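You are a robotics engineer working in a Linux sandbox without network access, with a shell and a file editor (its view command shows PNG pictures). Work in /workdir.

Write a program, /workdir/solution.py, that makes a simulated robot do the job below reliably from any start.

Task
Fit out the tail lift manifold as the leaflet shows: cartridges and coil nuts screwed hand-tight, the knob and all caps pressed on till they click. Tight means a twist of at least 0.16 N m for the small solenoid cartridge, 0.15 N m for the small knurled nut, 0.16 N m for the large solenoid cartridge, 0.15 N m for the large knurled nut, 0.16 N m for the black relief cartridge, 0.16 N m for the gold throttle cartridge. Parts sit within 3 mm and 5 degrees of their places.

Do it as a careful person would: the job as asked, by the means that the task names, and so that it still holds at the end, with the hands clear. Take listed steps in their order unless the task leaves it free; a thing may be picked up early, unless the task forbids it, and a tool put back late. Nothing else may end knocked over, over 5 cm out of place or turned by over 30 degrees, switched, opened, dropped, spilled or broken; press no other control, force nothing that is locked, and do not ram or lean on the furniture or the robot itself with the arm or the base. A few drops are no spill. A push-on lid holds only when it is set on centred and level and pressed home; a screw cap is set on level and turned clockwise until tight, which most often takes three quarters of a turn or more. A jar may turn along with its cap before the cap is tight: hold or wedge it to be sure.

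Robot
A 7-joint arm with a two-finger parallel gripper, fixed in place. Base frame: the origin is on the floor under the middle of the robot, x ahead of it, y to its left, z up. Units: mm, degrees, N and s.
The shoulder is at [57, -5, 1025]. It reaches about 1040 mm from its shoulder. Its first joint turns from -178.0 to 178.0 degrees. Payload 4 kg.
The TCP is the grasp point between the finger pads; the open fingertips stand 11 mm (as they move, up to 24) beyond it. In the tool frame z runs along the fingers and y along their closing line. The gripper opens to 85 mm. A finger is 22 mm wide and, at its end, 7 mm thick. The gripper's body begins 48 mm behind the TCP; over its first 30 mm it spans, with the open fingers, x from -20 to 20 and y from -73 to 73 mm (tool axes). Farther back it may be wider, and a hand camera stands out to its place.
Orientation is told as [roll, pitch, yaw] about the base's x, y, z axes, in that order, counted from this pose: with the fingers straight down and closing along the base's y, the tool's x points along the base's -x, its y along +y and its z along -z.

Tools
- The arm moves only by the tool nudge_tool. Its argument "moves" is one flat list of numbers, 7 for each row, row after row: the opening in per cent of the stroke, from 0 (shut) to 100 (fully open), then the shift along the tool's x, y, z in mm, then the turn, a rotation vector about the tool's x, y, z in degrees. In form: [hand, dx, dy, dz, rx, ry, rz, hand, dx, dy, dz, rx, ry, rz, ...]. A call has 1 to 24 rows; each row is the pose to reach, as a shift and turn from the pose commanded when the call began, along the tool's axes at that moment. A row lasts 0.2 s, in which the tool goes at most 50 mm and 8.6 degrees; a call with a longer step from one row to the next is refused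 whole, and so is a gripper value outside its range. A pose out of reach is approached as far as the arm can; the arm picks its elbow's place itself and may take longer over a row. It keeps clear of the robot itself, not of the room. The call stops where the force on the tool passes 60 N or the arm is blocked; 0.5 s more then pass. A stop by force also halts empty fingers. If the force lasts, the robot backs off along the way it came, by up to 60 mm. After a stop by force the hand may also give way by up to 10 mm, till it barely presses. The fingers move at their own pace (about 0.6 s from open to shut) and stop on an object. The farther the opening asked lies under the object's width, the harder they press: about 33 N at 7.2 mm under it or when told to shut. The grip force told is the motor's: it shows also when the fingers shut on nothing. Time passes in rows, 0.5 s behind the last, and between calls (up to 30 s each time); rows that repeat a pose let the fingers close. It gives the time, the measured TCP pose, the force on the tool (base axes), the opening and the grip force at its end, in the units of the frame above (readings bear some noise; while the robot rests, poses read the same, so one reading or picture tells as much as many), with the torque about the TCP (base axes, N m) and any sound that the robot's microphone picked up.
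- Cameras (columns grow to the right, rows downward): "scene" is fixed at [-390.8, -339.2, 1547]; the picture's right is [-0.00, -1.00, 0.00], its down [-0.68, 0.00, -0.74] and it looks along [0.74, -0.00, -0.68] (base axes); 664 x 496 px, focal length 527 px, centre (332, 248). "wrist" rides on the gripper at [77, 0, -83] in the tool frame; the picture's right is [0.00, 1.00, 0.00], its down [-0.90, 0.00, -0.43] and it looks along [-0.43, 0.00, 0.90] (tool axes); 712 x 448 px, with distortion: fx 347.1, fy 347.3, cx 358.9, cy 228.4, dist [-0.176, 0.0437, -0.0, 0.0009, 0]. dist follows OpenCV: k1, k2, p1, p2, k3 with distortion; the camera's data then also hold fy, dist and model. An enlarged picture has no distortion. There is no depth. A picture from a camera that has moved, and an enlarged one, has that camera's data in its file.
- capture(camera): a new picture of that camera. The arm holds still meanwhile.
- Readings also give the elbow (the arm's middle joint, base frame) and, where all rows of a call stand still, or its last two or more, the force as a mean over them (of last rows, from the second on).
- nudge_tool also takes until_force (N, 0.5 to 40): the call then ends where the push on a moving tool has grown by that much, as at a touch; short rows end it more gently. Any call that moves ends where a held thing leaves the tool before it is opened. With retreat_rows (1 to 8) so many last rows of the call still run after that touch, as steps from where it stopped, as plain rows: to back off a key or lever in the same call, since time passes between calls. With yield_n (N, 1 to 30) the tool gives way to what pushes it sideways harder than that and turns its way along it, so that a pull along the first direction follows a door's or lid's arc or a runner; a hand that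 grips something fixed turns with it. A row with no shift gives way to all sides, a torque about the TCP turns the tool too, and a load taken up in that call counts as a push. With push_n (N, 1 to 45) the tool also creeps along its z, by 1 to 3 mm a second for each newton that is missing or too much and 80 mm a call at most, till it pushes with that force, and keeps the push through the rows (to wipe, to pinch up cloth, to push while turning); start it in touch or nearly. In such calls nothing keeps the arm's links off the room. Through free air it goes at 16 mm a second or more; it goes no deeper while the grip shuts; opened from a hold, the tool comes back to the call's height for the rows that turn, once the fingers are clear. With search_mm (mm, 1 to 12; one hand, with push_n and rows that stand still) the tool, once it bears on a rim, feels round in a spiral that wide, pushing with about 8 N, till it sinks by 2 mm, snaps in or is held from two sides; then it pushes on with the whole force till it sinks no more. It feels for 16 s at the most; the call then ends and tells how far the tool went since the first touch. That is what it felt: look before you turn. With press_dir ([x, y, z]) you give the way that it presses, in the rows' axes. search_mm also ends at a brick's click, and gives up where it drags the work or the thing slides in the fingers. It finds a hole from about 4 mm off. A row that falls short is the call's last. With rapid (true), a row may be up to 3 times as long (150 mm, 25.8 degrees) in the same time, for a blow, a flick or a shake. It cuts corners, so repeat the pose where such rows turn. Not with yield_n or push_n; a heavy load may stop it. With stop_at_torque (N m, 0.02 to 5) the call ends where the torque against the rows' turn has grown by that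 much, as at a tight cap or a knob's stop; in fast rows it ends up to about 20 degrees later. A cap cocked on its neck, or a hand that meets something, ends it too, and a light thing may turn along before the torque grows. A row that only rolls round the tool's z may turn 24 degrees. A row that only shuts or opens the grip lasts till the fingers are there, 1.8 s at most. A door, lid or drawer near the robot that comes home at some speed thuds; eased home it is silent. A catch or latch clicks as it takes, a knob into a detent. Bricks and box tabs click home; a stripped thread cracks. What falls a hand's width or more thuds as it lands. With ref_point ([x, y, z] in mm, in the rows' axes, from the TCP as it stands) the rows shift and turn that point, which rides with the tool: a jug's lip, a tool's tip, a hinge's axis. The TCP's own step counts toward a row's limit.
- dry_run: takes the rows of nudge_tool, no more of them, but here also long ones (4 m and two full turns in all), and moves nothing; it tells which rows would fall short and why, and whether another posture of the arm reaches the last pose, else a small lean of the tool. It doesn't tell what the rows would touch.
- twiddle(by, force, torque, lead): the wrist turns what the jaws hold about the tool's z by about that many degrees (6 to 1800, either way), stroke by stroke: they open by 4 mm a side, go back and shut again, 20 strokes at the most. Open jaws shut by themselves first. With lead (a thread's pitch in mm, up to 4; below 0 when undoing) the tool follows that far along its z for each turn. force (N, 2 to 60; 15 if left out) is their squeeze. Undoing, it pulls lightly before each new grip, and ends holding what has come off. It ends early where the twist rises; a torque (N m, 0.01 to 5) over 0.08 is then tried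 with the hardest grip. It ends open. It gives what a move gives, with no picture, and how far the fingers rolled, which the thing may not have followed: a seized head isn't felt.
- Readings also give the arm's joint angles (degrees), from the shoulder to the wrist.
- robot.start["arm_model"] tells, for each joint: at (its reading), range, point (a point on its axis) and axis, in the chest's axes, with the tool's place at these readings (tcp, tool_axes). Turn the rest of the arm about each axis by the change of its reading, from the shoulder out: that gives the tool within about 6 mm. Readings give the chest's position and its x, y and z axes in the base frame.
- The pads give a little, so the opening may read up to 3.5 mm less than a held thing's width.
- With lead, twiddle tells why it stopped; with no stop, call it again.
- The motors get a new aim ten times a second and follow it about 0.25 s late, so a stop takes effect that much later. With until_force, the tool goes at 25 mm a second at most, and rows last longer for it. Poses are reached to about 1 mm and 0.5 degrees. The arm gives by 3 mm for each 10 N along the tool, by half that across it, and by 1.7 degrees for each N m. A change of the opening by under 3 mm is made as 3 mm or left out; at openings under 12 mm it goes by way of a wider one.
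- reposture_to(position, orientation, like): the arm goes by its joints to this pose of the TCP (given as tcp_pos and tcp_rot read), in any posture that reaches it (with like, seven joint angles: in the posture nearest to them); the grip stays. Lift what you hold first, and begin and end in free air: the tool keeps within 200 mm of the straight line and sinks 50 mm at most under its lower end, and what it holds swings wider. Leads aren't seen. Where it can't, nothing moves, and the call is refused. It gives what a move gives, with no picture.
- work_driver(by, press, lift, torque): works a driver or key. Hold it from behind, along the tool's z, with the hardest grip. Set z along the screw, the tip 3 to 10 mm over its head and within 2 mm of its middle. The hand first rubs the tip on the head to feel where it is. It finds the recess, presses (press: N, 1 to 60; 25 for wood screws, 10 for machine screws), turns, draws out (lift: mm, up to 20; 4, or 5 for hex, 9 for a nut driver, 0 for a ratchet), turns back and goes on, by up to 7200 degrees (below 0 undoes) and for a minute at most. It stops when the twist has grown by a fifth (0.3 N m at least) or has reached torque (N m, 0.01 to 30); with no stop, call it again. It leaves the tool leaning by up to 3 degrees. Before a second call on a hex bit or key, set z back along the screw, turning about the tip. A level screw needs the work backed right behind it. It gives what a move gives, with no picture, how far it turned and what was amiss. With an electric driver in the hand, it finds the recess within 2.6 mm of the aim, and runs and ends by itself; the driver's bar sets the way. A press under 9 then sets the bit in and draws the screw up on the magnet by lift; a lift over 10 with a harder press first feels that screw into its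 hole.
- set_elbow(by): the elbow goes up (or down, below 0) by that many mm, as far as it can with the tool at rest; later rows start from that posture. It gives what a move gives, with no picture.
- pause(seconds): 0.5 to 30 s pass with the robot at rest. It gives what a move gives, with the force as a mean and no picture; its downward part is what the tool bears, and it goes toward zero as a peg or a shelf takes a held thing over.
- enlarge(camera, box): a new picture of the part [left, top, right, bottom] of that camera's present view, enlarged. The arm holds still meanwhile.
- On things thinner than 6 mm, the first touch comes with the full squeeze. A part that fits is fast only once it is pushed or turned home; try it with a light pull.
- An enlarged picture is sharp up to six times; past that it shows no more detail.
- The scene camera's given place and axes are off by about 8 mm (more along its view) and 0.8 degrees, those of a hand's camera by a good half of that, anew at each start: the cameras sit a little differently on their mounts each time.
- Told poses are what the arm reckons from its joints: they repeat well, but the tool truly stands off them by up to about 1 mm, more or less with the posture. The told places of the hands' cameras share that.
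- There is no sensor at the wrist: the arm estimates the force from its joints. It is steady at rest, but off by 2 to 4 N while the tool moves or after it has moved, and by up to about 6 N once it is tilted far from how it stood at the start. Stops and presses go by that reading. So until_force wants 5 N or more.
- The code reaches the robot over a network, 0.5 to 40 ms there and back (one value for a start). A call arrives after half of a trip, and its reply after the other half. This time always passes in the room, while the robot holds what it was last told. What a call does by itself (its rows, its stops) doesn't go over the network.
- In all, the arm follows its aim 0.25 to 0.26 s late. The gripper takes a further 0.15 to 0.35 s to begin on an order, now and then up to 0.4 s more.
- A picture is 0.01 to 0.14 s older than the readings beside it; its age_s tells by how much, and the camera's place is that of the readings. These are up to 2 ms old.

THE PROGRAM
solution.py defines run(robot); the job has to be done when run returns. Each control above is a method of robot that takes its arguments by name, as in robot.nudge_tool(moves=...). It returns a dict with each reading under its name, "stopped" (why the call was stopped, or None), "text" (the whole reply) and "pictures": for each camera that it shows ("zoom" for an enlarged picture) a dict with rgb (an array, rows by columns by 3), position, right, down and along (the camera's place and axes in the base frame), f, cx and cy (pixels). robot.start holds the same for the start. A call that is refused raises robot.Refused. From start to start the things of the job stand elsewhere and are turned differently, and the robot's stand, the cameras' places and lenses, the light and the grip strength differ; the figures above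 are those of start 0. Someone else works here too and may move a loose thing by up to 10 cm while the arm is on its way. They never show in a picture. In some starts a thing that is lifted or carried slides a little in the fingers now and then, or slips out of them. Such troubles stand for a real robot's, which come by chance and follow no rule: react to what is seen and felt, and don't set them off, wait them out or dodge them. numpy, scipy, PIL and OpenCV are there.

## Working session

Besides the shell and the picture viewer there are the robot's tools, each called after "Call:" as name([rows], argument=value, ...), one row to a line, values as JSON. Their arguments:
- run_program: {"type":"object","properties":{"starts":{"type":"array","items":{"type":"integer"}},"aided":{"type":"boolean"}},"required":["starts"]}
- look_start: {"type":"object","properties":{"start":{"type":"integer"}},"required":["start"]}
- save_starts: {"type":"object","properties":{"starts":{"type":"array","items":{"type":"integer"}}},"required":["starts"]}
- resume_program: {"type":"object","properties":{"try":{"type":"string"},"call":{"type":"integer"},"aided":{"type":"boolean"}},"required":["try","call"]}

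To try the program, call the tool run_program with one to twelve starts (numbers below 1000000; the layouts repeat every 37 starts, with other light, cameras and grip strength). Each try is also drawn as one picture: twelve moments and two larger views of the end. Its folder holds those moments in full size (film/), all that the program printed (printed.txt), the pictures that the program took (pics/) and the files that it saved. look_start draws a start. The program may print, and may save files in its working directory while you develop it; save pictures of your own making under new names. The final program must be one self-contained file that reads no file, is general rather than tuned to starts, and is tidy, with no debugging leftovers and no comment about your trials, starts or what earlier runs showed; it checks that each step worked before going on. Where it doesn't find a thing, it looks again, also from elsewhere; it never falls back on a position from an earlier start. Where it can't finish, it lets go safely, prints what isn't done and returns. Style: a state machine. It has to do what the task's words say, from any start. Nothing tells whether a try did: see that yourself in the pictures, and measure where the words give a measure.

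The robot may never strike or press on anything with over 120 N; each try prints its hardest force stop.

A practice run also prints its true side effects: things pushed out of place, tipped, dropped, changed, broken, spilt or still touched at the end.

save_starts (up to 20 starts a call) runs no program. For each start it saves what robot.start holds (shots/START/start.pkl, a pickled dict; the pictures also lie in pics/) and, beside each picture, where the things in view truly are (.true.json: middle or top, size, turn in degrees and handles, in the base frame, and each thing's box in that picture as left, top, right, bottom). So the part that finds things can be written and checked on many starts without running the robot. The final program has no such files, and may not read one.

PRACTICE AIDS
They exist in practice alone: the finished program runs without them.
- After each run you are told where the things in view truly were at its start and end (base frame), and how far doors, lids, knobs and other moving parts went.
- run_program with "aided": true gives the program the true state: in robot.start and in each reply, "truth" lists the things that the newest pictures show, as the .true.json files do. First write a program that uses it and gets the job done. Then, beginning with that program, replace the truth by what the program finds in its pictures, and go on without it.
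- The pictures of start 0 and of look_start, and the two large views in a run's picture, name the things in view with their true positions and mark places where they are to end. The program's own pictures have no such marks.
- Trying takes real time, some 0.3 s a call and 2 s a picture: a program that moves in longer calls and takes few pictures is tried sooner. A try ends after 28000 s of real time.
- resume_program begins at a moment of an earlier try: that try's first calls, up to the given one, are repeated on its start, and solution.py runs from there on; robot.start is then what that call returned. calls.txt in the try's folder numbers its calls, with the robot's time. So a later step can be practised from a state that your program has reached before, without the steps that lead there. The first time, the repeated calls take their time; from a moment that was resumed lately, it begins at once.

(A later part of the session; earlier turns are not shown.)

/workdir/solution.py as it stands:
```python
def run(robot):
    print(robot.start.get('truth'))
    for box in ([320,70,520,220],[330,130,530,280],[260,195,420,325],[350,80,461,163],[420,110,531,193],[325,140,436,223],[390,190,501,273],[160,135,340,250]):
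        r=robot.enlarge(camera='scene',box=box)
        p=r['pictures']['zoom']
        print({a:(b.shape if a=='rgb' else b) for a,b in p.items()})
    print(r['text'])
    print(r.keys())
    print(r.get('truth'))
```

View /workdir/tmp/a.png

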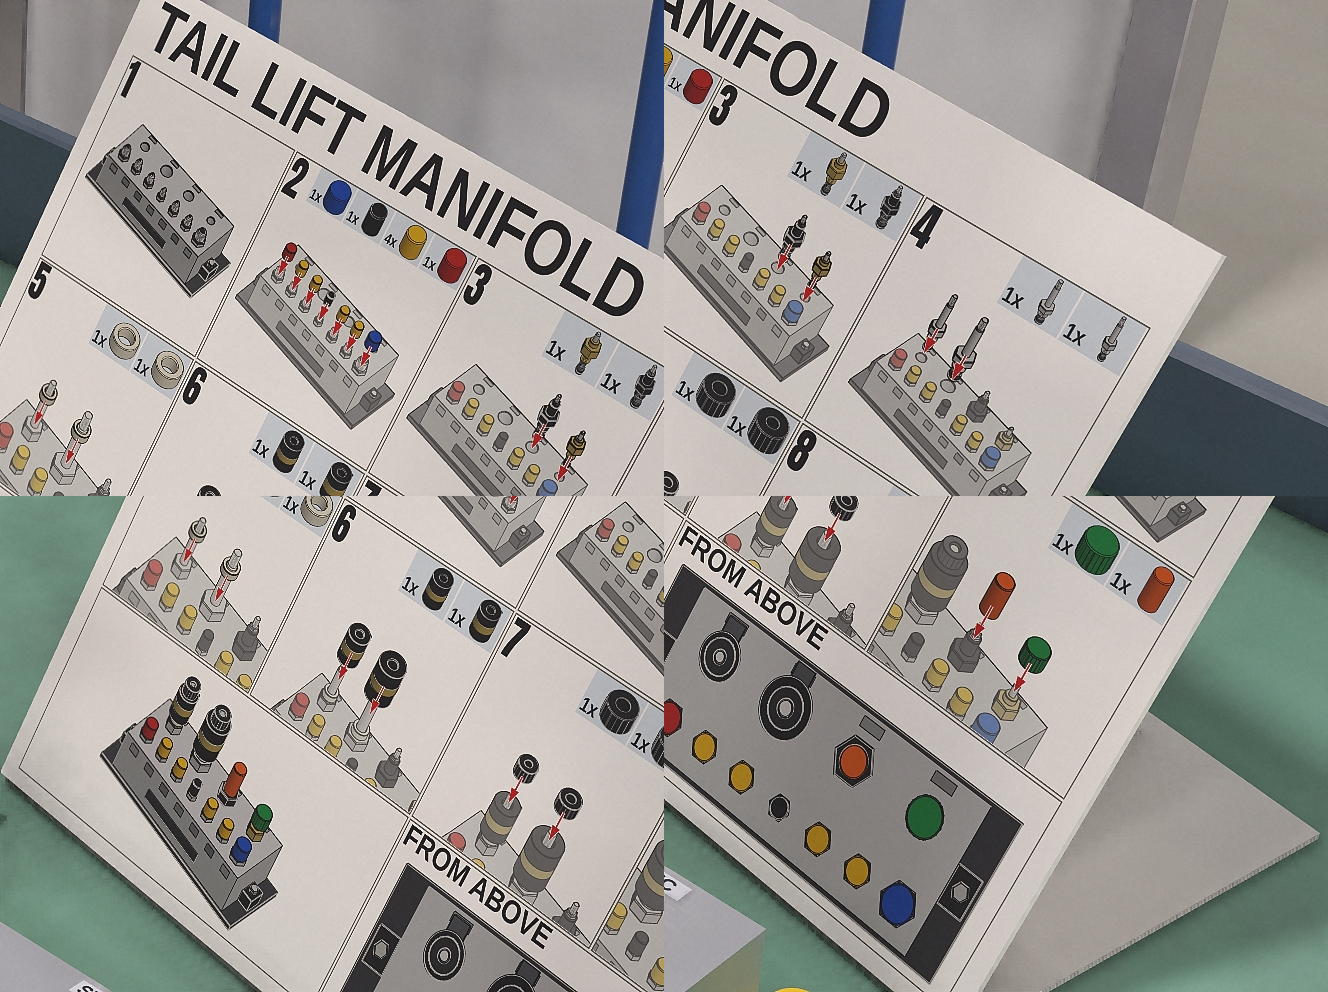

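View /workdir/tmp/b.png

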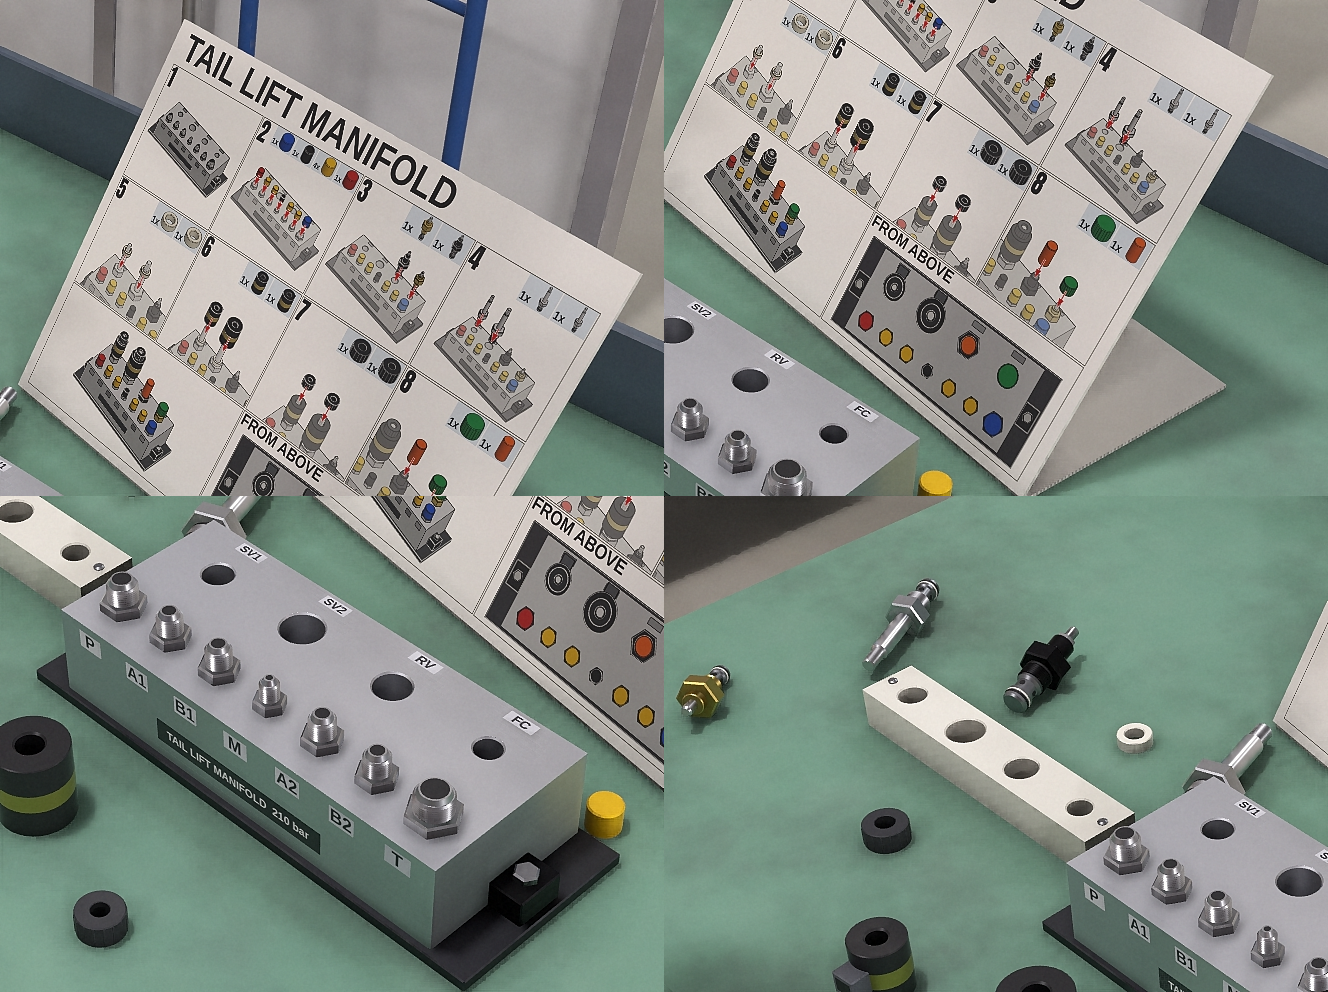

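```bash
cd /workdir; cat > tmp/stats.py <<'EOF'
import json, pickle, numpy as np, collections
np.set_printoptions(linewidth=200, suppress=True, precision=1)
A=collections.defaultdict(list)
for s in range(37):
    T={}
    for c in ('scene','wrist'):
        for t in json.load(open(f'shots/{s}/pics/000_{c}.true.json'))['things']:
            T[(t['name'],tuple(t['centre']))]=t
    d=pickle.load(open(f'shots/{s}/start.pkl','rb'))
    p=d['pictures']['scene']
    print(s,len(T),d['tcp_pos'],d['tcp_rot'],p['position'],round(p['f']),p['rgb'].shape[:2],d['pictures']['wrist']['rgb'].shape[:2],round(d['pictures']['wrist']['f']), d['arm_model']['point'][1], d['chest position'][2], min(t['foot_top_z'][0] for t in T.values() if t['tilt']==0))
    for t in T.values(): A[t['name']].append(t)
for n,L in A.items():
    print(n,len(L),set(tuple(t['size']) for t in L),collections.Counter((t['tilt'],t['centre'][2]) for t in L), set(k for t in L for k in t)-{'name','centre','size','yaw','tilt','foot_top_z','box'})
    r=[np.hypot(t['centre'][0]-57,t['centre'][1]) for t in L]; print('   r',int(min(r)),int(max(r)))
EOF
python3 tmp/stats.py
```

```text
0 16 [450.6, 91.1, 1048.0] [-0.1, 0.0, -0.1] [-390.8 -339.2 1547. ] 527 (496, 664) (448, 712) 347 [57.3, -4.6, 0.0] 1024.9 740.0
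1 16 [430.8, -12.5, 1098.2] [-0.1, -0.1, -0.1] [-312.1 -694.5 1470. ] 565 (496, 664) (448, 712) 347 [64.7, 2.6, 0.0] 1024.8 740.0
2 16 [522.1, -153.9, 1023.0] [-0.1, -0.1, 0.1] [-448.2 -281.2 1498.7] 654 (496, 664) (448, 712) 347 [60.6, -5.3, 0.0] 1024.8 740.0
3 16 [50.1, -372.9, 1090.9] [0.0, 0.0, -0.1] [ 842.8  494.4 1892.6] 665 (496, 664) (448, 712) 347 [54.6, 0.0, 0.0] 1024.7 740.0
4 16 [396.6, -197.1, 1116.4] [0.1, 0.1, 0.0] [-411.  -779.9 1867.1] 620 (496, 664) (448, 712) 347 [59.4, -5.3, 0.0] 1024.9 740.0
5 16 [446.1, -110.5, 1068.2] [0.0, 0.0, -0.1] [-164.9 -600.9 1670.2] 501 (496, 664) (448, 712) 347 [60.0, -5.4, 0.0] 1024.9 740.0
6 16 [457.5, 48.8, 1043.8] [0.1, 0.0, -0.1] [-441.3 -267.4 1599.5] 638 (496, 664) (448, 712) 347 [56.8, -4.3, 0.0] 1025.0 740.0
7 16 [193.2, -322.8, 1105.4] [0.0, 0.0, 0.0] [ 480.9  438.2 1578. ] 562 (496, 664) (448, 712) 347 [55.1, -2.2, 0.0] 1025.0 740.0
8 16 [455.9, -60.7, 1039.3] [-0.1, 0.0, 0.0] [-302.5 -584.3 1716.8] 557 (496, 664) (448, 712) 347 [64.7, 2.6, 0.0] 1024.7 740.0
9 16 [408.9, -103.2, 1121.9] [0.0, -0.1, 0.0] [-442.7 -544.4 1436.4] 506 (496, 664) (448, 712) 347 [60.9, -5.3, 0.0] 1024.8 740.0
10 16 [96.4, -448.5, 1041.4] [0.0, 0.0, 0.0] [-719.8 -596.4 1619.2] 681 (496, 664) (448, 712) 347 [54.7, -0.5, 0.0] 1024.6 740.0
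11 16 [447.8, 102.7, 1107.7] [0.0, 0.0, -0.2] [ 972.2  545.5 1799.9] 681 (496, 664) (448, 712) 347 [57.3, -4.6, 0.0] 1024.7 740.0
12 16 [415.2, 103.2, 1111.4] [0.1, -0.1, 0.0] [  84.9 -563.7 1676.1] 502 (496, 664) (448, 712) 347 [56.7, -4.2, 0.0] 1024.7 740.0
13 16 [275.6, -389.3, 1035.5] [0.0, 0.0, 0.0] [-287.6 -497.5 1468.6] 570 (496, 664) (448, 712) 347 [55.3, -2.6, 0.0] 1024.6 740.0
14 16 [-1.4, -376.0, 1073.9] [0.1, 0.0, 0.1] [ 589.2  498.8 1910.1] 681 (496, 664) (448, 712) 347 [54.7, 0.9, 0.0] 1024.9 740.0
15 16 [352.8, -294.3, 1066.5] [0.1, 0.1, 0.0] [-267.6 -641.2 1434.9] 501 (496, 664) (448, 712) 347 [56.3, -3.9, 0.0] 1024.9 740.0
16 16 [459.7, -6.8, 1112.3] [0.0, -0.1, 0.0] [-297.1 -554.9 1554.2] 560 (496, 664) (448, 712) 347 [64.3, 3.2, 0.0] 1024.8 740.0
17 16 [459.5, -16.7, 1044.2] [0.0, 0.0, 0.1] [ 140.   582.8 1647.6] 581 (496, 664) (448, 712) 347 [64.2, -3.3, 0.0] 1024.6 740.0
18 16 [340.6, -280.0, 1101.3] [0.0, 0.0, 0.0] [ 303.3  402.7 1677.1] 579 (496, 664) (448, 712) 347 [56.4, -4.0, 0.0] 1024.9 740.0
19 16 [446.8, -110.0, 1052.4] [-0.1, 0.0, 0.0] [ -12.7  452.6 1678.1] 597 (496, 664) (448, 712) 347 [60.6, -5.3, 0.0] 1024.7 740.0
20 16 [431.7, 158.0, 1073.4] [0.0, 0.0, 0.0] [-197.6 -358.1 1617.2] 501 (496, 664) (448, 712) 347 [58.2, -5.1, 0.0] 1024.7 740.0
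21 16 [433.9, 151.2, 1030.4] [0.0, 0.1, 0.0] [  78.9 -443.2 1485.8] 527 (496, 664) (448, 712) 347 [58.2, -5.1, 0.0] 1024.9 740.0
22 16 [446.3, -111.9, 1066.6] [0.2, -0.1, -0.3] [-529.4 -269.9 2017.8] 681 (496, 664) (448, 712) 347 [60.0, -5.4, 0.0] 1024.7 740.0
23 16 [465.8, -280.3, 1052.3] [-0.1, -0.1, 0.0] [-249.5 -313.5 1676.4] 515 (496, 664) (448, 712) 347 [58.5, -5.1, 0.0] 1024.8 740.0
24 16 [489.2, -7.8, 1043.1] [0.0, -0.2, 0.0] [-272.2 -686.4 1378.3] 534 (496, 664) (448, 712) 347 [56.2, -3.8, 0.0] 1024.8 740.0
25 16 [462.7, 60.1, 1120.4] [0.0, -0.1, 0.0] [-371.  -670.4 1437.7] 538 (496, 664) (448, 712) 347 [56.9, -4.4, 0.0] 1024.8 740.0
26 16 [415.0, 135.9, 1040.0] [0.0, -0.1, -0.1] [-577.1  575.3 1783. ] 681 (496, 664) (448, 712) 347 [58.0, -5.0, 0.0] 1024.6 740.0
27 16 [336.0, -313.2, 1096.5] [0.1, 0.0, 0.0] [-213.2 -771.2 1628.7] 593 (496, 664) (448, 712) 347 [56.0, -3.5, 0.0] 1024.8 740.0
28 16 [450.2, -93.9, 1108.1] [0.0, 0.0, 0.0] [-270.1 -553.5 1589. ] 470 (496, 664) (448, 712) 347 [60.0, -5.4, 0.0] 1024.9 740.0
29 16 [314.0, -336.1, 1060.0] [0.0, 0.0, -0.1] [-154.5 -426.5 1698.6] 588 (496, 664) (448, 712) 347 [55.8, -3.4, 0.0] 1024.9 740.0
30 16 [290.3, -333.3, 1020.1] [0.0, 0.0, -0.1] [ 636.9  287.7 1731.2] 567 (496, 664) (448, 712) 347 [55.6, -3.0, 0.0] 1024.7 740.0
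31 16 [426.3, 172.3, 1036.8] [0.0, 0.0, 0.0] [ -71.  1006.8 1442.5] 651 (496, 664) (448, 712) 347 [59.8, -5.4, 0.0] 1024.7 740.0
32 16 [264.1, -267.4, 1118.8] [-0.1, 0.0, -0.1] [ 585.1  303.1 1629.8] 584 (496, 664) (448, 712) 347 [55.8, -3.3, 0.0] 1024.8 740.0
33 16 [374.7, -26.5, 1123.4] [0.0, 0.1, 0.0] [-156.9 -345.  1684.9] 591 (496, 664) (448, 712) 347 [55.2, 2.4, 0.0] 1025.0 740.0
34 16 [458.6, 38.0, 1101.8] [0.0, 0.0, -0.1] [1123.6  742.1 1603.6] 681 (496, 664) (448, 712) 347 [56.3, -3.9, 0.0] 1024.7 740.0
35 16 [24.1, -375.3, 1067.9] [0.0, 0.0, -0.1] [ 537.9  460.5 1528.1] 629 (496, 664) (448, 712) 347 [54.6, 0.5, 0.0] 1024.7 740.0
36 16 [232.3, -453.2, 1015.7] [0.0, 0.0, 0.0] [ 614.5  573.  1516.5] 618 (496, 664) (448, 712) 347 [55.5, -2.9, 0.0] 1024.6 740.0
small coil spacer 37 {(25.0, 25.0, 9.0)} Counter({(0, 744.0): 37}) set()
   r 285 757
small valve coil 37 {(37.0, 48.0, 40.0)} Counter({(0, 760.0): 37}) set()
   r 348 812
large coil spacer 37 {(28.0, 28.0, 9.0)} Counter({(0, 744.0): 37}) set()
   r 245 839
large valve coil 37 {(46.0, 57.0, 50.0)} Counter({(0, 765.0): 37}) set()
   r 272 887
small solenoid cartridge 37 {(31.0, 27.0, 112.0)} Counter({(90, 753.0): 37}) set()
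   r 294 800
small knurled nut 37 {(28.0, 28.0, 15.0)} Counter({(0, 747.0): 37}) set()
   r 256 902
large solenoid cartridge 37 {(42.0, 36.0, 122.0)} Counter({(90, 758.0): 35, (93, 757.0): 1, (92, 758.0): 1}) set()
   r 369 799
large knurled nut 36 {(31.0, 31.0, 15.0)} Counter({(0, 747.0): 36}) set()
   r 298 726
black relief cartridge 37 {(37.0, 32.0, 84.0)} Counter({(80, 757.0): 34, (94, 756.0): 1, (0, 790.0): 1, (88, 756.0): 1}) set()
   r 277 845
gold throttle cartridge 37 {(31.0, 27.0, 70.0)} Counter({(79, 753.0): 32, (0, 781.0): 1, (71, 757.0): 1, (92, 754.0): 1, (75, 752.0): 1, (76, 753.0): 1}) set()
   r 245 780
orange tamper cap 36 {(24.0, 24.0, 39.0)} Counter({(90, 752.0): 36}) set()
   r 264 755
green throttle knob 37 {(30.0, 30.0, 18.0)} Counter({(0, 749.0): 37}) set()
   r 341 861
red port cap 37 {(24.0, 24.0, 17.0)} Counter({(0, 748.0): 37}) set()
   r 302 761
yellow port cap 76 {(21.0, 21.0, 17.0)} Counter({(0, 748.0): 76}) set()
   r 275 742
black port cap 37 {(17.0, 17.0, 17.0)} Counter({(0, 748.0): 37}) set()
   r 314 839
```

```bash
cd /workdir; python3 -c "
import cv2, numpy as np
L=list(range(8,37))+[0]*7
for g in range(4):
    ims=[cv2.imread(f'shots/{i}/pics/000_scene.png') for i in L[g*9:g*9+9]]
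    for im,i in zip(ims,L[g*9:g*9+9]): cv2.putText(im,str(i),(5,30),0,1,(0,0,255),2)
    cv2.imwrite(f'tmp/m{g}.png',np.vstack([np.hstack(ims[:3]),np.hstack(ims[3:6]),np.hstack(ims[6:])]))
"
```

```text
(no output)
```

View /workdir/tmp/m0.png

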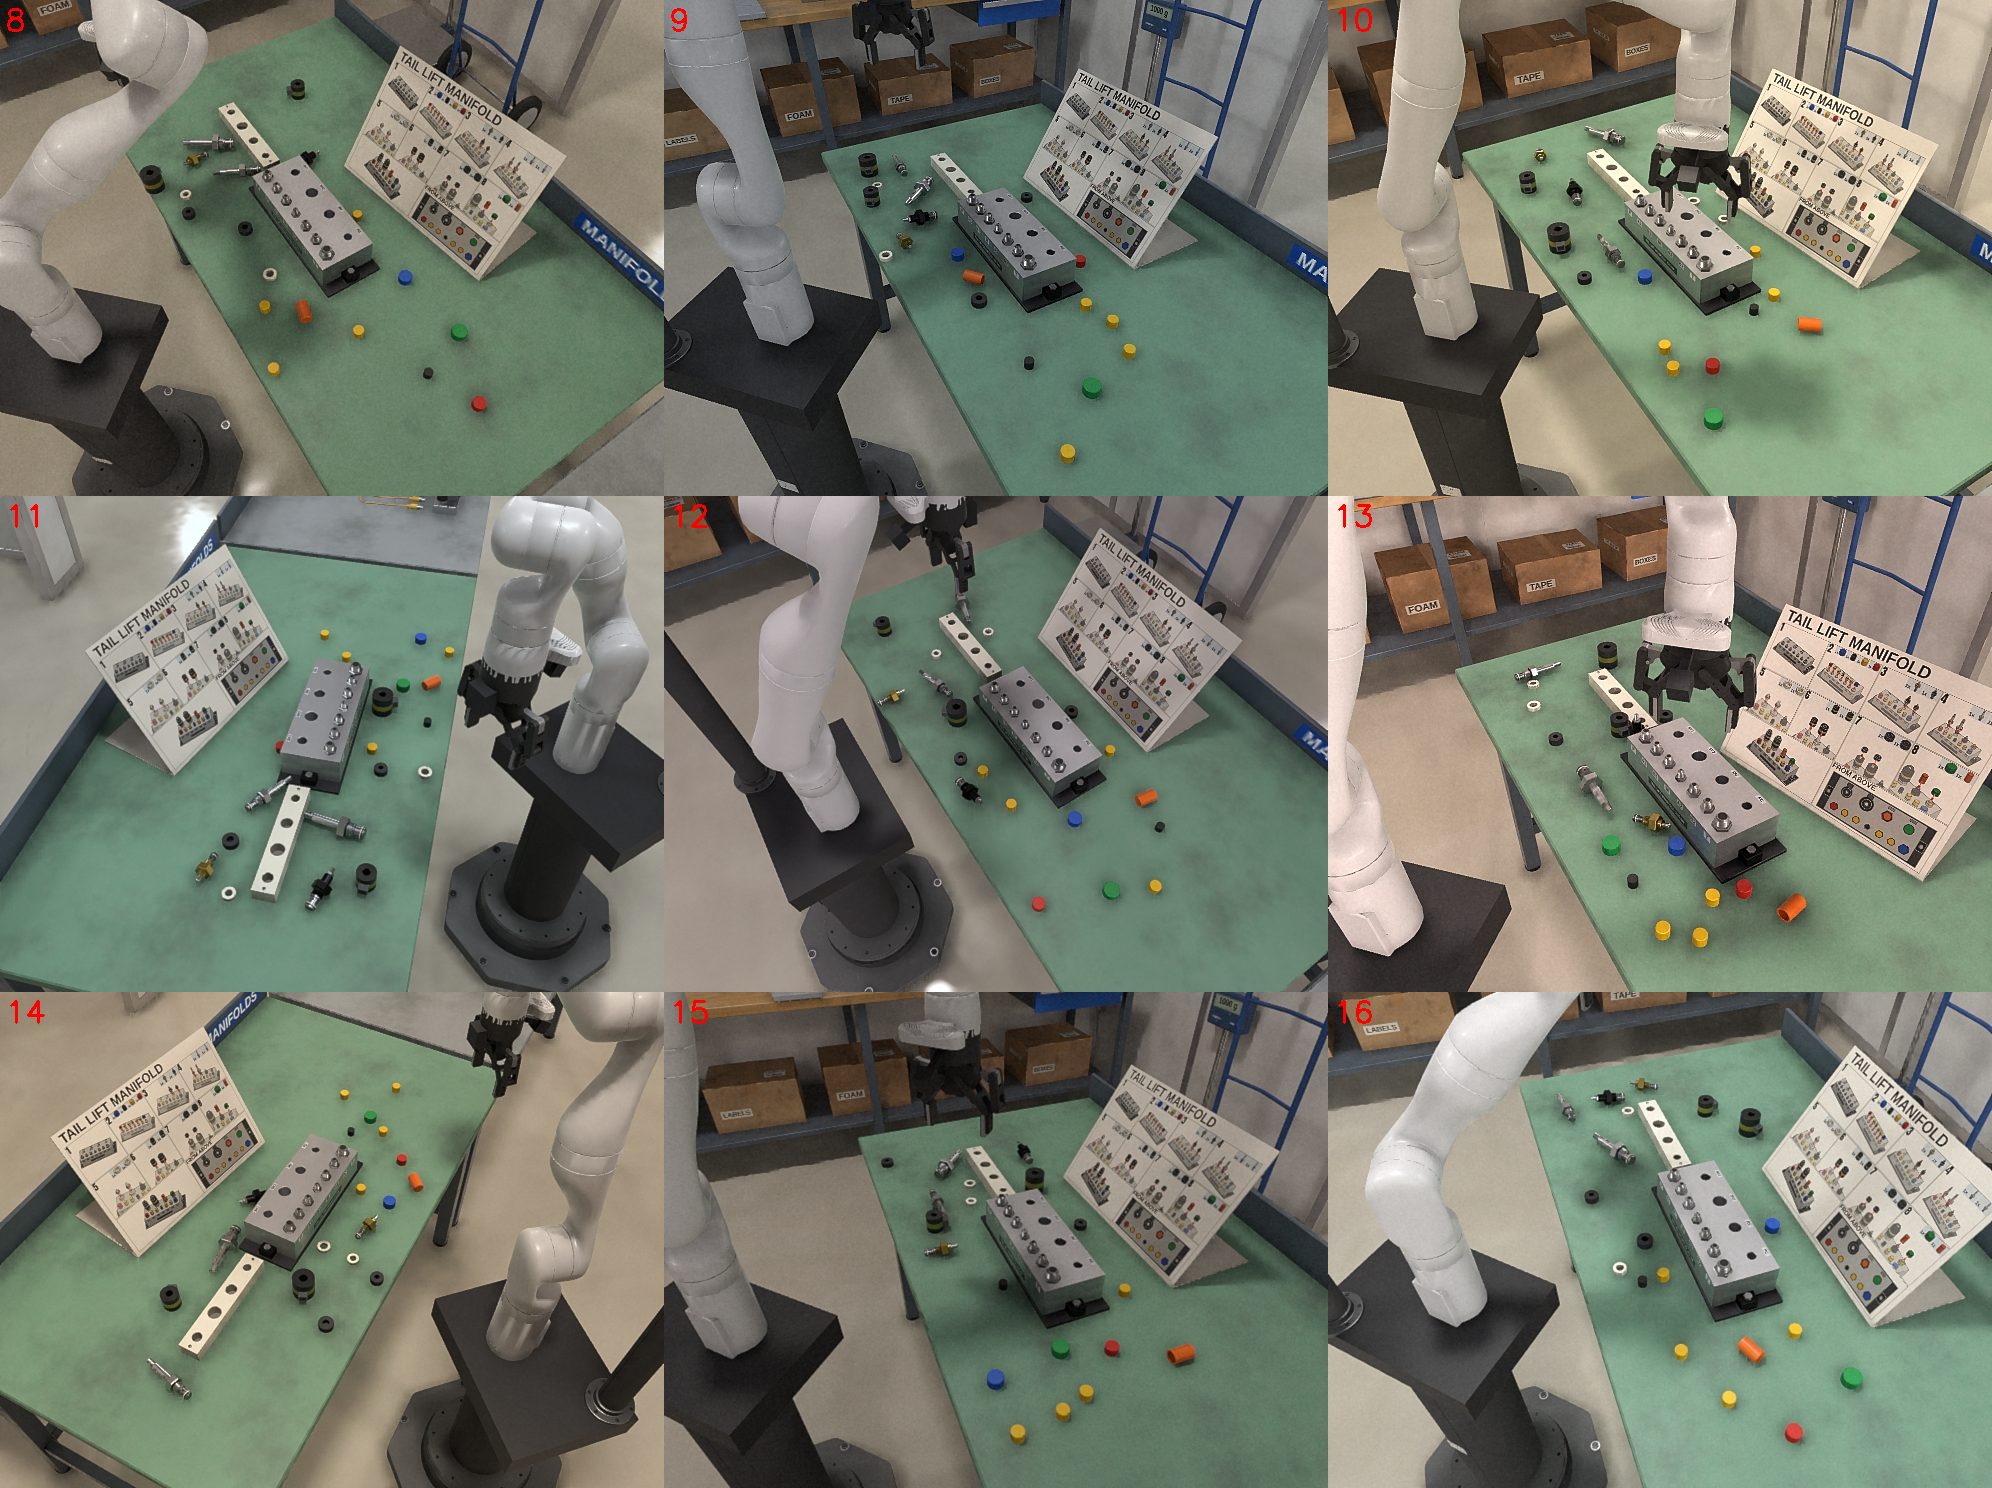

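View /workdir/tmp/m1.png

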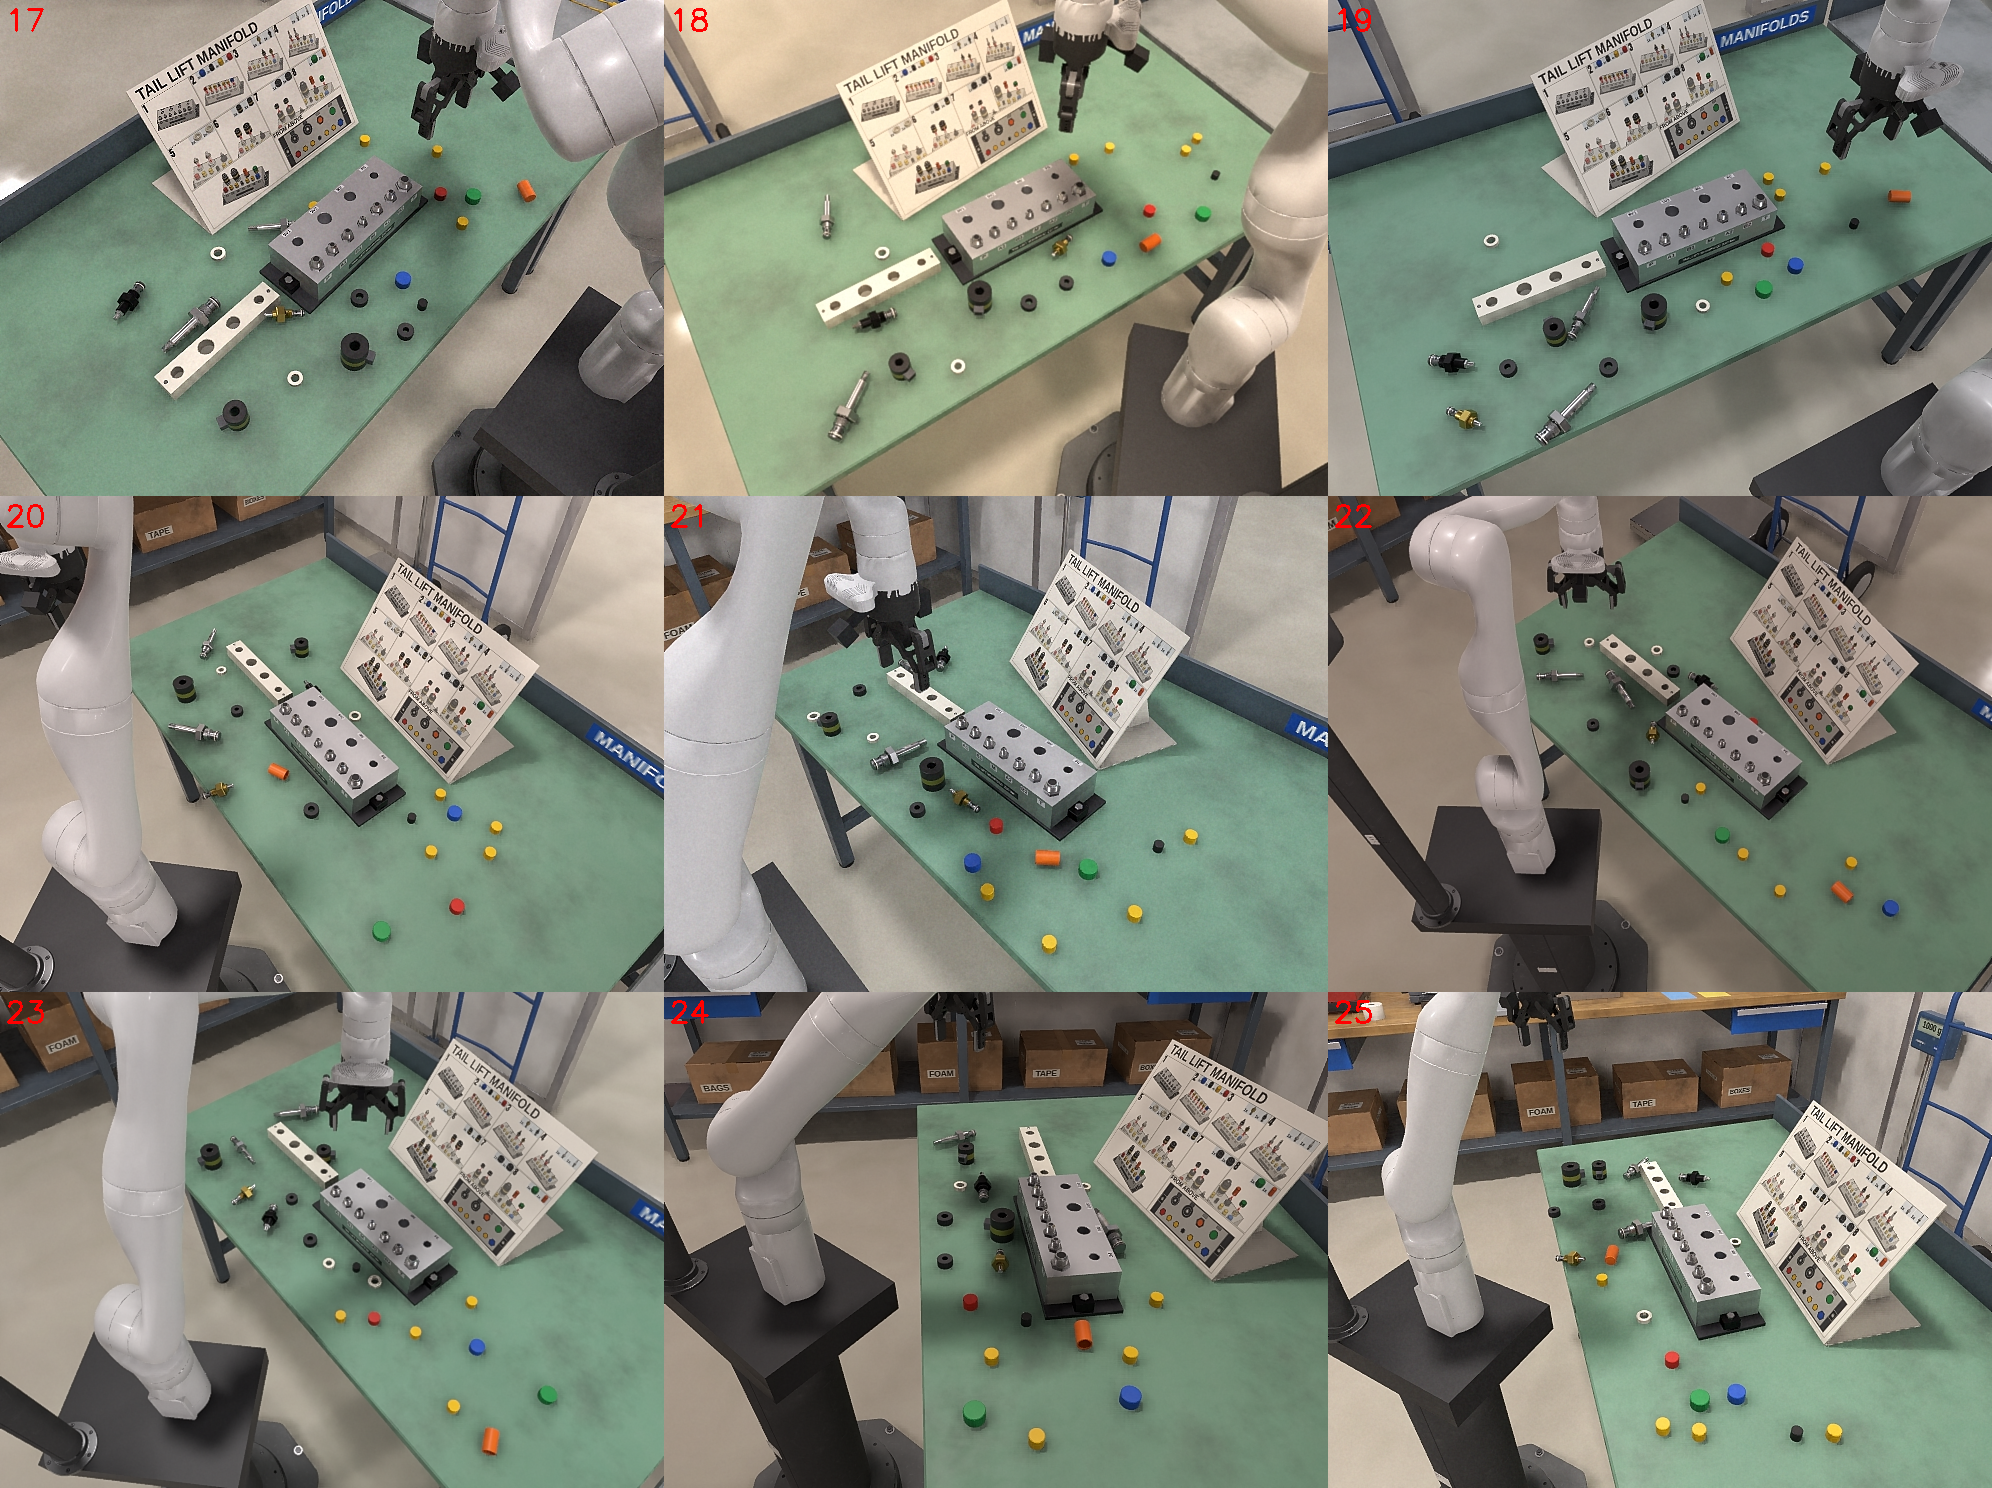

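View /workdir/tmp/m2.png

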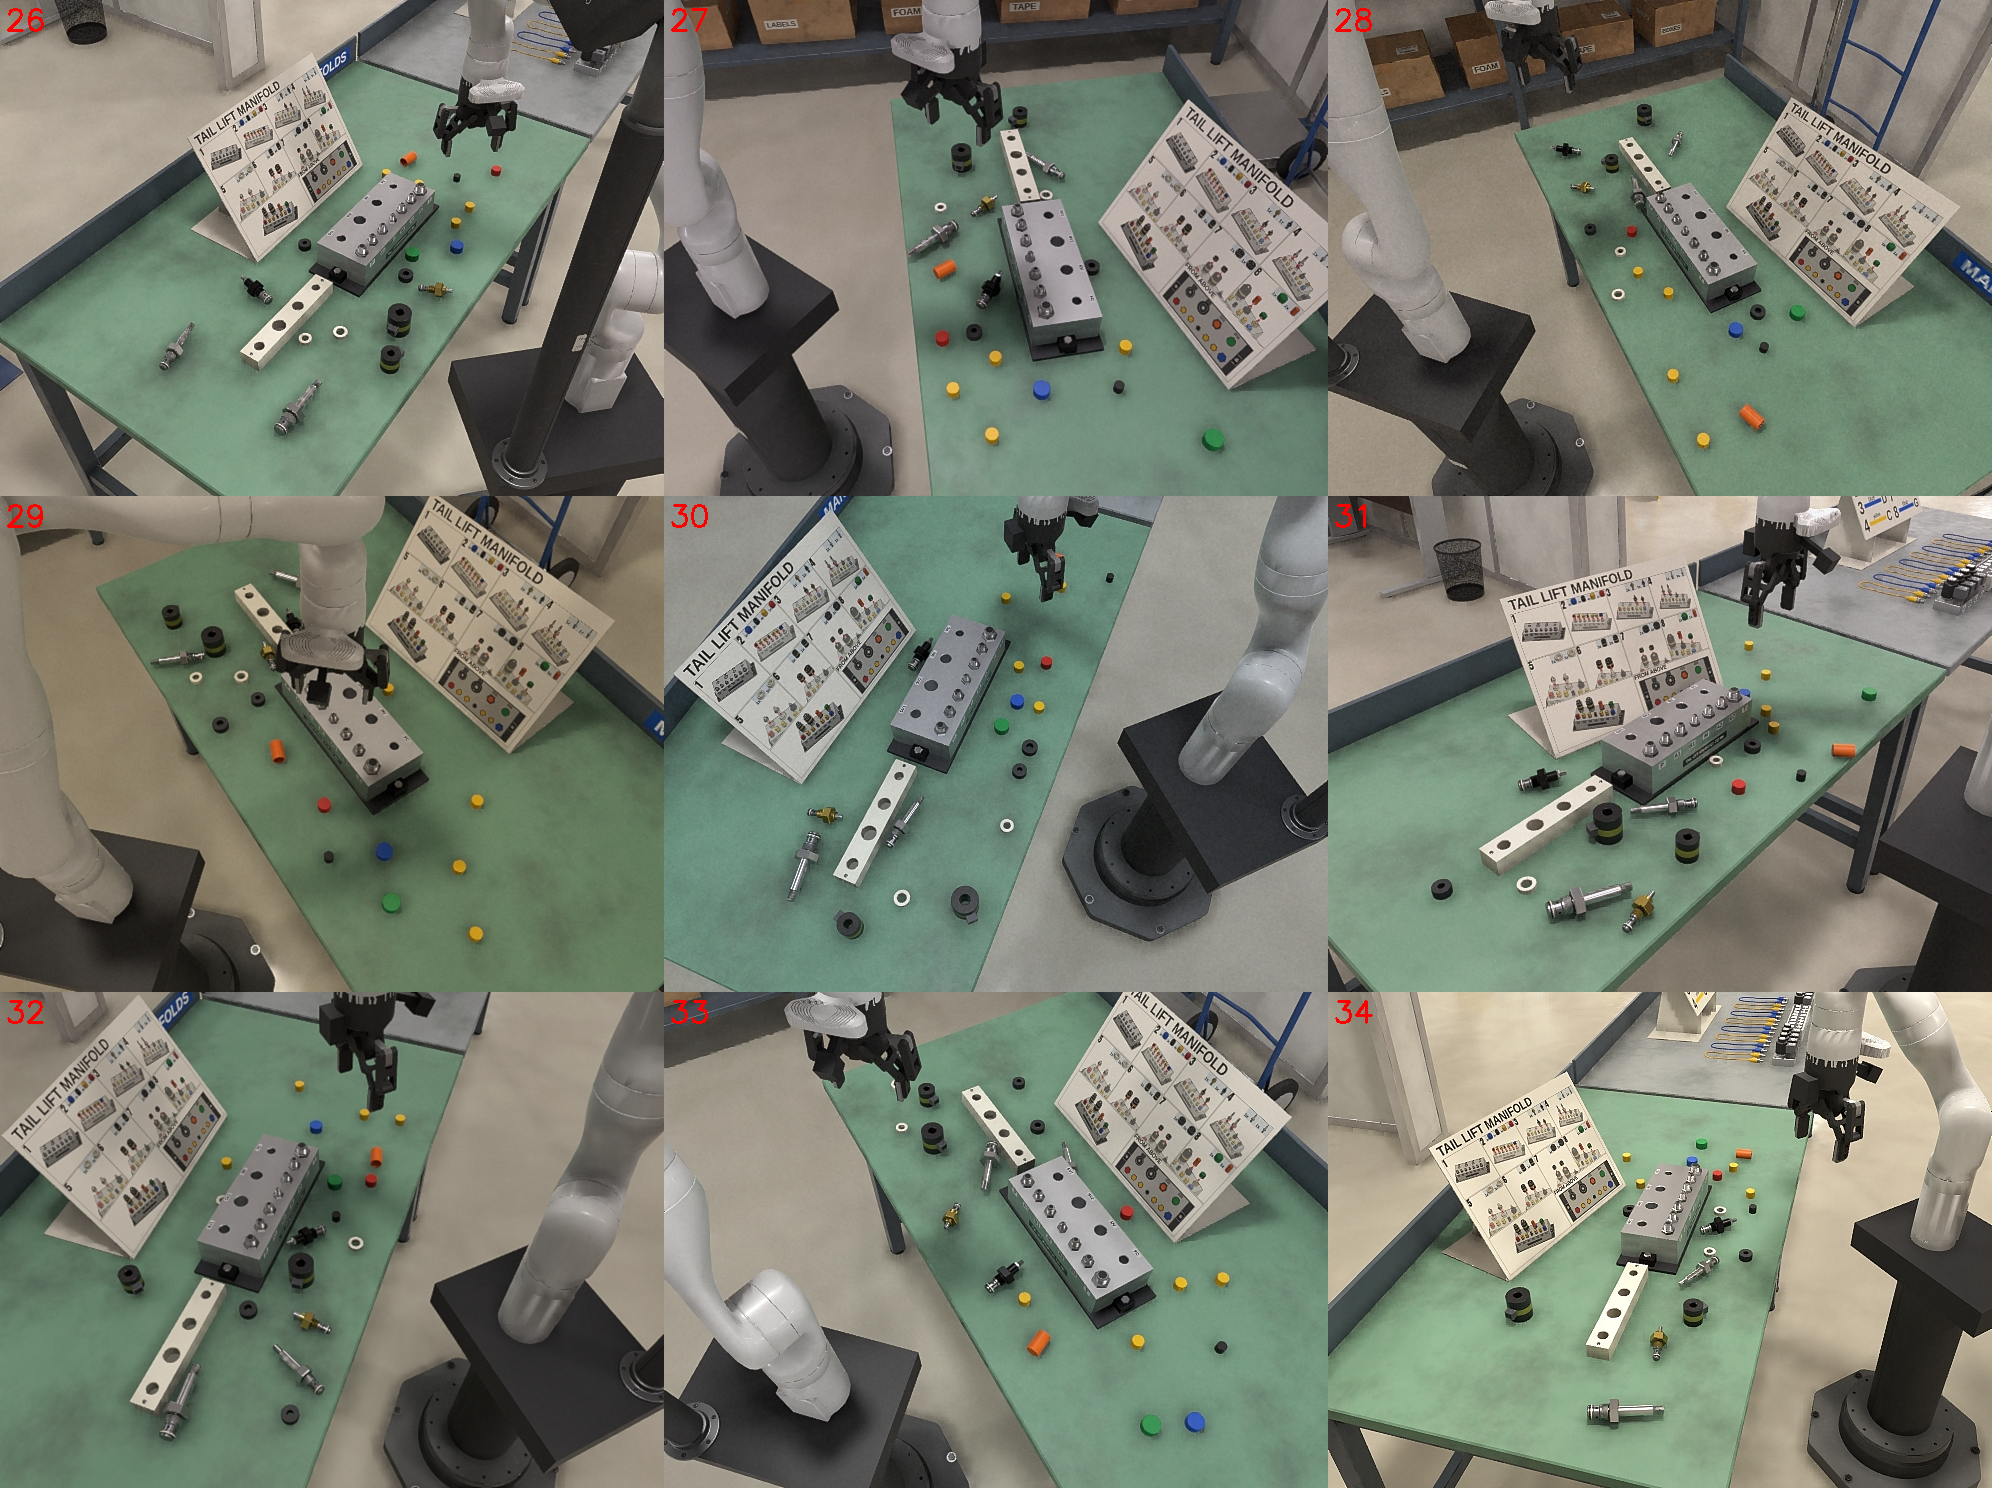

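```bash
cd /workdir; mkdir -p dev; cat > dev/x0.py <<'EOF'
import numpy as np, cv2, pickle, time, os
from scipy.spatial.transform import Rotation as Rot
np.set_printoptions(precision=2, suppress=True, linewidth=200)
R0 = np.diag([-1., 1., -1.])
def pose_of(r):
    return np.array(r['tcp_pos'], float), Rot.from_euler('xyz', r['tcp_rot'], degrees=True).as_matrix() @ R0
def Rz(a): return Rot.from_euler('z', a, degrees=True).as_matrix()
def Ry(a): return Rot.from_euler('y', a, degrees=True).as_matrix()
def Rx(a): return Rot.from_euler('x', a, degrees=True).as_matrix()
def down(yaw, lean=0.): return Rz(yaw) @ R0 @ Ry(lean)
class A:
    def __init__(s, robot):
        s.r = robot; s.last = robot.start; s.hand = 100.; s.log = []
    def go(s, p, R, hand=None, step=40., rstep=7., hold=0, **kw):
        if hand is not None: s.hand = hand
        p = np.array(p, float)
        while True:
            p0, Ra = pose_of(s.last)
            d = Ra.T @ (p - p0); w = Rot.from_matrix(Ra.T @ R).as_rotvec(degrees=True)
            n = max(1, int(np.ceil(max(np.linalg.norm(d) / step, np.linalg.norm(w) / rstep))))
            rows = [[s.hand, *(d * k / n), *(w * k / n)] for k in range(1, min(n, 24 - hold) + 1)]
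            rows += [rows[-1]] * hold
            t=time.time()
            s.last = s.r.nudge_tool(moves=[float(x) for r in rows for x in r], **kw)
            s.dt=time.time()-t
            if n <= 24 - hold or s.last['stopped']: break
        p0, Ra = pose_of(s.last)
        print('go', p, 'err', p0 - p, Rot.from_matrix(R.T @ Ra).as_rotvec(degrees=True), s.last['stopped'], 'F', s.last['contact_force'], 'w', s.last['width'], 't', s.last['time_s'], round(s.dt,2), list(s.last.get('pictures',{})))
        return s.last
    def rel(s, d, **kw):
        p, R = pose_of(s.last); return s.go(p + d, R, **kw)
    def pic(s, cam='wrist', box=None, tag=''):
        t=time.time()
        r = s.r.capture(camera=cam) if box is None else s.r.enlarge(camera=cam, box=[int(b) for b in box])
        P = list(r['pictures'].values())[0]
        s.log.append(dict(tag=tag, cam=cam, box=box, pic=P, state={k: v for k, v in s.last.items() if k != 'pictures'}, truth=r.get('truth')))
        print('pic', len(s.log) - 1, tag, round(time.time()-t,2))
        return P
    def save(s): pickle.dump(s.log, open('log.pkl', 'wb'))
def proj(P, X):
    X = np.atleast_2d(X) - P['position']
    z = X @ P['along']; x = X @ P['right'] / z; y = X @ P['down'] / z
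    if 'dist' in P:
        k = P['dist']; r2 = x * x + y * y; g = 1 + k[0] * r2 + k[1] * r2 * r2
        x, y = x * g + 2 * k[2] * x * y + k[3] * (r2 + 2 * x * x), y * g + k[2] * (r2 + 2 * y * y) + 2 * k[3] * x * y
    return np.stack([x * P['f'] + P['cx'], y * P.get('fy', P['f']) + P['cy']], -1)
def ray(P, uv):
    uv = np.atleast_2d(np.array(uv, float))
    K = np.array([[P['f'], 0, P['cx']], [0, P.get('fy', P['f']), P['cy']], [0, 0, 1]])
    if 'dist' in P: n = cv2.undistortPointsIter(uv[:, None], K, np.array(P['dist'], float), None, None, (3, 50, 1e-9))[:, 0]
    else: n = (uv - [P['cx'], P['cy']]) / P['f']
    return n[:, :1] * P['right'] + n[:, 1:] * P['down'] + P['along']
def onz(P, uv, z):
    d = ray(P, uv); return P['position'] + d * ((z - P['position'][2]) / d[:, 2:])
CAM = np.array([77., 0, -83])
def look_pose(target, R, dist, ang=0.):
    d = Ry(-(25.5 + ang)) @ np.array([0, 0, 1.])
    return np.array(target, float) - R @ (CAM + d * dist)
def wrist_now(a):
    P = dict(a.r.start['pictures']['wrist']); p, R = pose_of(a.last)
    P['position'] = p + R @ CAM; P['right'] = R[:, 1]; P['along'] = R @ Ry(-25.5) @ [0, 0, 1.]; P['down'] = np.cross(P['along'], P['right'])
    return P
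def zoom(a, X, half, tag=''):
    P = wrist_now(a); c = proj(P, X)[0]; h = half * P['f'] / ((X - P['position']) @ P['along'])
    w = h * 712 / 448
    x0 = np.clip(c[0] - w, 0, 712 - 2 * w); y0 = np.clip(c[1] - h, 0, 448 - 2 * h)
    return a.pic('wrist', [x0, y0, x0 + 2 * w, y0 + 2 * h], tag)
EOF
cat > tmp/q.py <<'EOF'
exec(open('dev/x0.py').read())
import json
P={k:np.array(v) for k,v in json.load(open('runs/003_start0/pics/003_zoom.json')).items()}
for z in (800,810,820):
    print(z,onz(P,[(218,78),(302,133),(392,190),(488,252),(437,372),(587,255),(63,107)],z))
print(onz(P,[(432,450)],746))
EOF
python3 tmp/q.py
```

```text
800 [[ 527.59 -290.54  800.  ]
 [ 478.05 -339.84  800.  ]
 [ 429.83 -389.45  800.  ]
 [ 380.65 -439.03  800.  ]
 [ 294.1  -407.49  800.  ]
 [ 378.33 -491.62  800.  ]
 [ 501.14 -201.8   800.  ]]
810 [[ 515.29 -291.19  810.  ]
 [ 466.42 -339.83  810.  ]
 [ 418.84 -388.78  810.  ]
 [ 370.33 -437.7   810.  ]
 [ 284.93 -406.58  810.  ]
 [ 368.03 -489.58  810.  ]
 [ 489.2  -203.64  810.  ]]
820 [[ 503.   -291.84  820.  ]
 [ 454.78 -339.82  820.  ]
 [ 407.85 -388.11  820.  ]
 [ 360.   -436.36  820.  ]
 [ 275.77 -405.67  820.  ]
 [ 357.74 -487.54  820.  ]
 [ 477.26 -205.48  820.  ]]
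[[ 288.96 -407.11  746.  ]]
```

```bash
cd /workdir; cat dev/x0.py > solution.py; cat >> solution.py <<'EOF'
def run(robot):
    a=A(robot)
    u=np.array([-.705,-.709,0]); v=np.array([.709,-.705,0]); C=np.array([432,-348,806.])
    R=down(-45); a.go(look_pose(C,R,330,-8),R); print(a.last['text']); a.pic(tag='over')
    zoom(a,C,110,'over')
    R=down(-45,25.5)
    for s in (-105,-35,35,105):
        a.go(look_pose(C+u*s,R,220),R); zoom(a,C+u*s,70,'top')
    R=down(-45,-30)
    for s in (-80,80):
        a.go(look_pose(C+u*s-v*30,R,250,-5),R); zoom(a,C+u*s-v*30,60,'side')
    for yaw in (-135,-90,0,45):
        R=down(yaw); a.go(look_pose(C,R,330,-8),R); a.pic(tag='yaw'); print(a.last['joint angles'])
    T=robot.start['truth']
    for t in T:
        X=np.array(t['centre']); az=np.degrees(np.arctan2(X[1],X[0]-57))
        lean=25.5 if np.hypot(X[0]-57,X[1])<600 else 0
        R=down(az,lean); a.rel([0,0,1000-a.last['tcp_pos'][2]]); p=look_pose(X,R,260); a.go([p[0],p[1],1000],R); a.go(p,R)
        zoom(a,X,max(t['size'])*.55+8,t['name'])
    for yaw in (0,-90,-180):
        a.go([330,-330,1000],down(yaw-20),hand=100 if yaw>-100 else 30)
        c=proj(robot.start['pictures']['scene'],[330,-330,1080])[0]
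        a.pic('scene',[c[0]-110,c[1]-82,c[0]+110,c[1]+82],'gripper')
    a.save()
EOF
```

```text
(no output)
```

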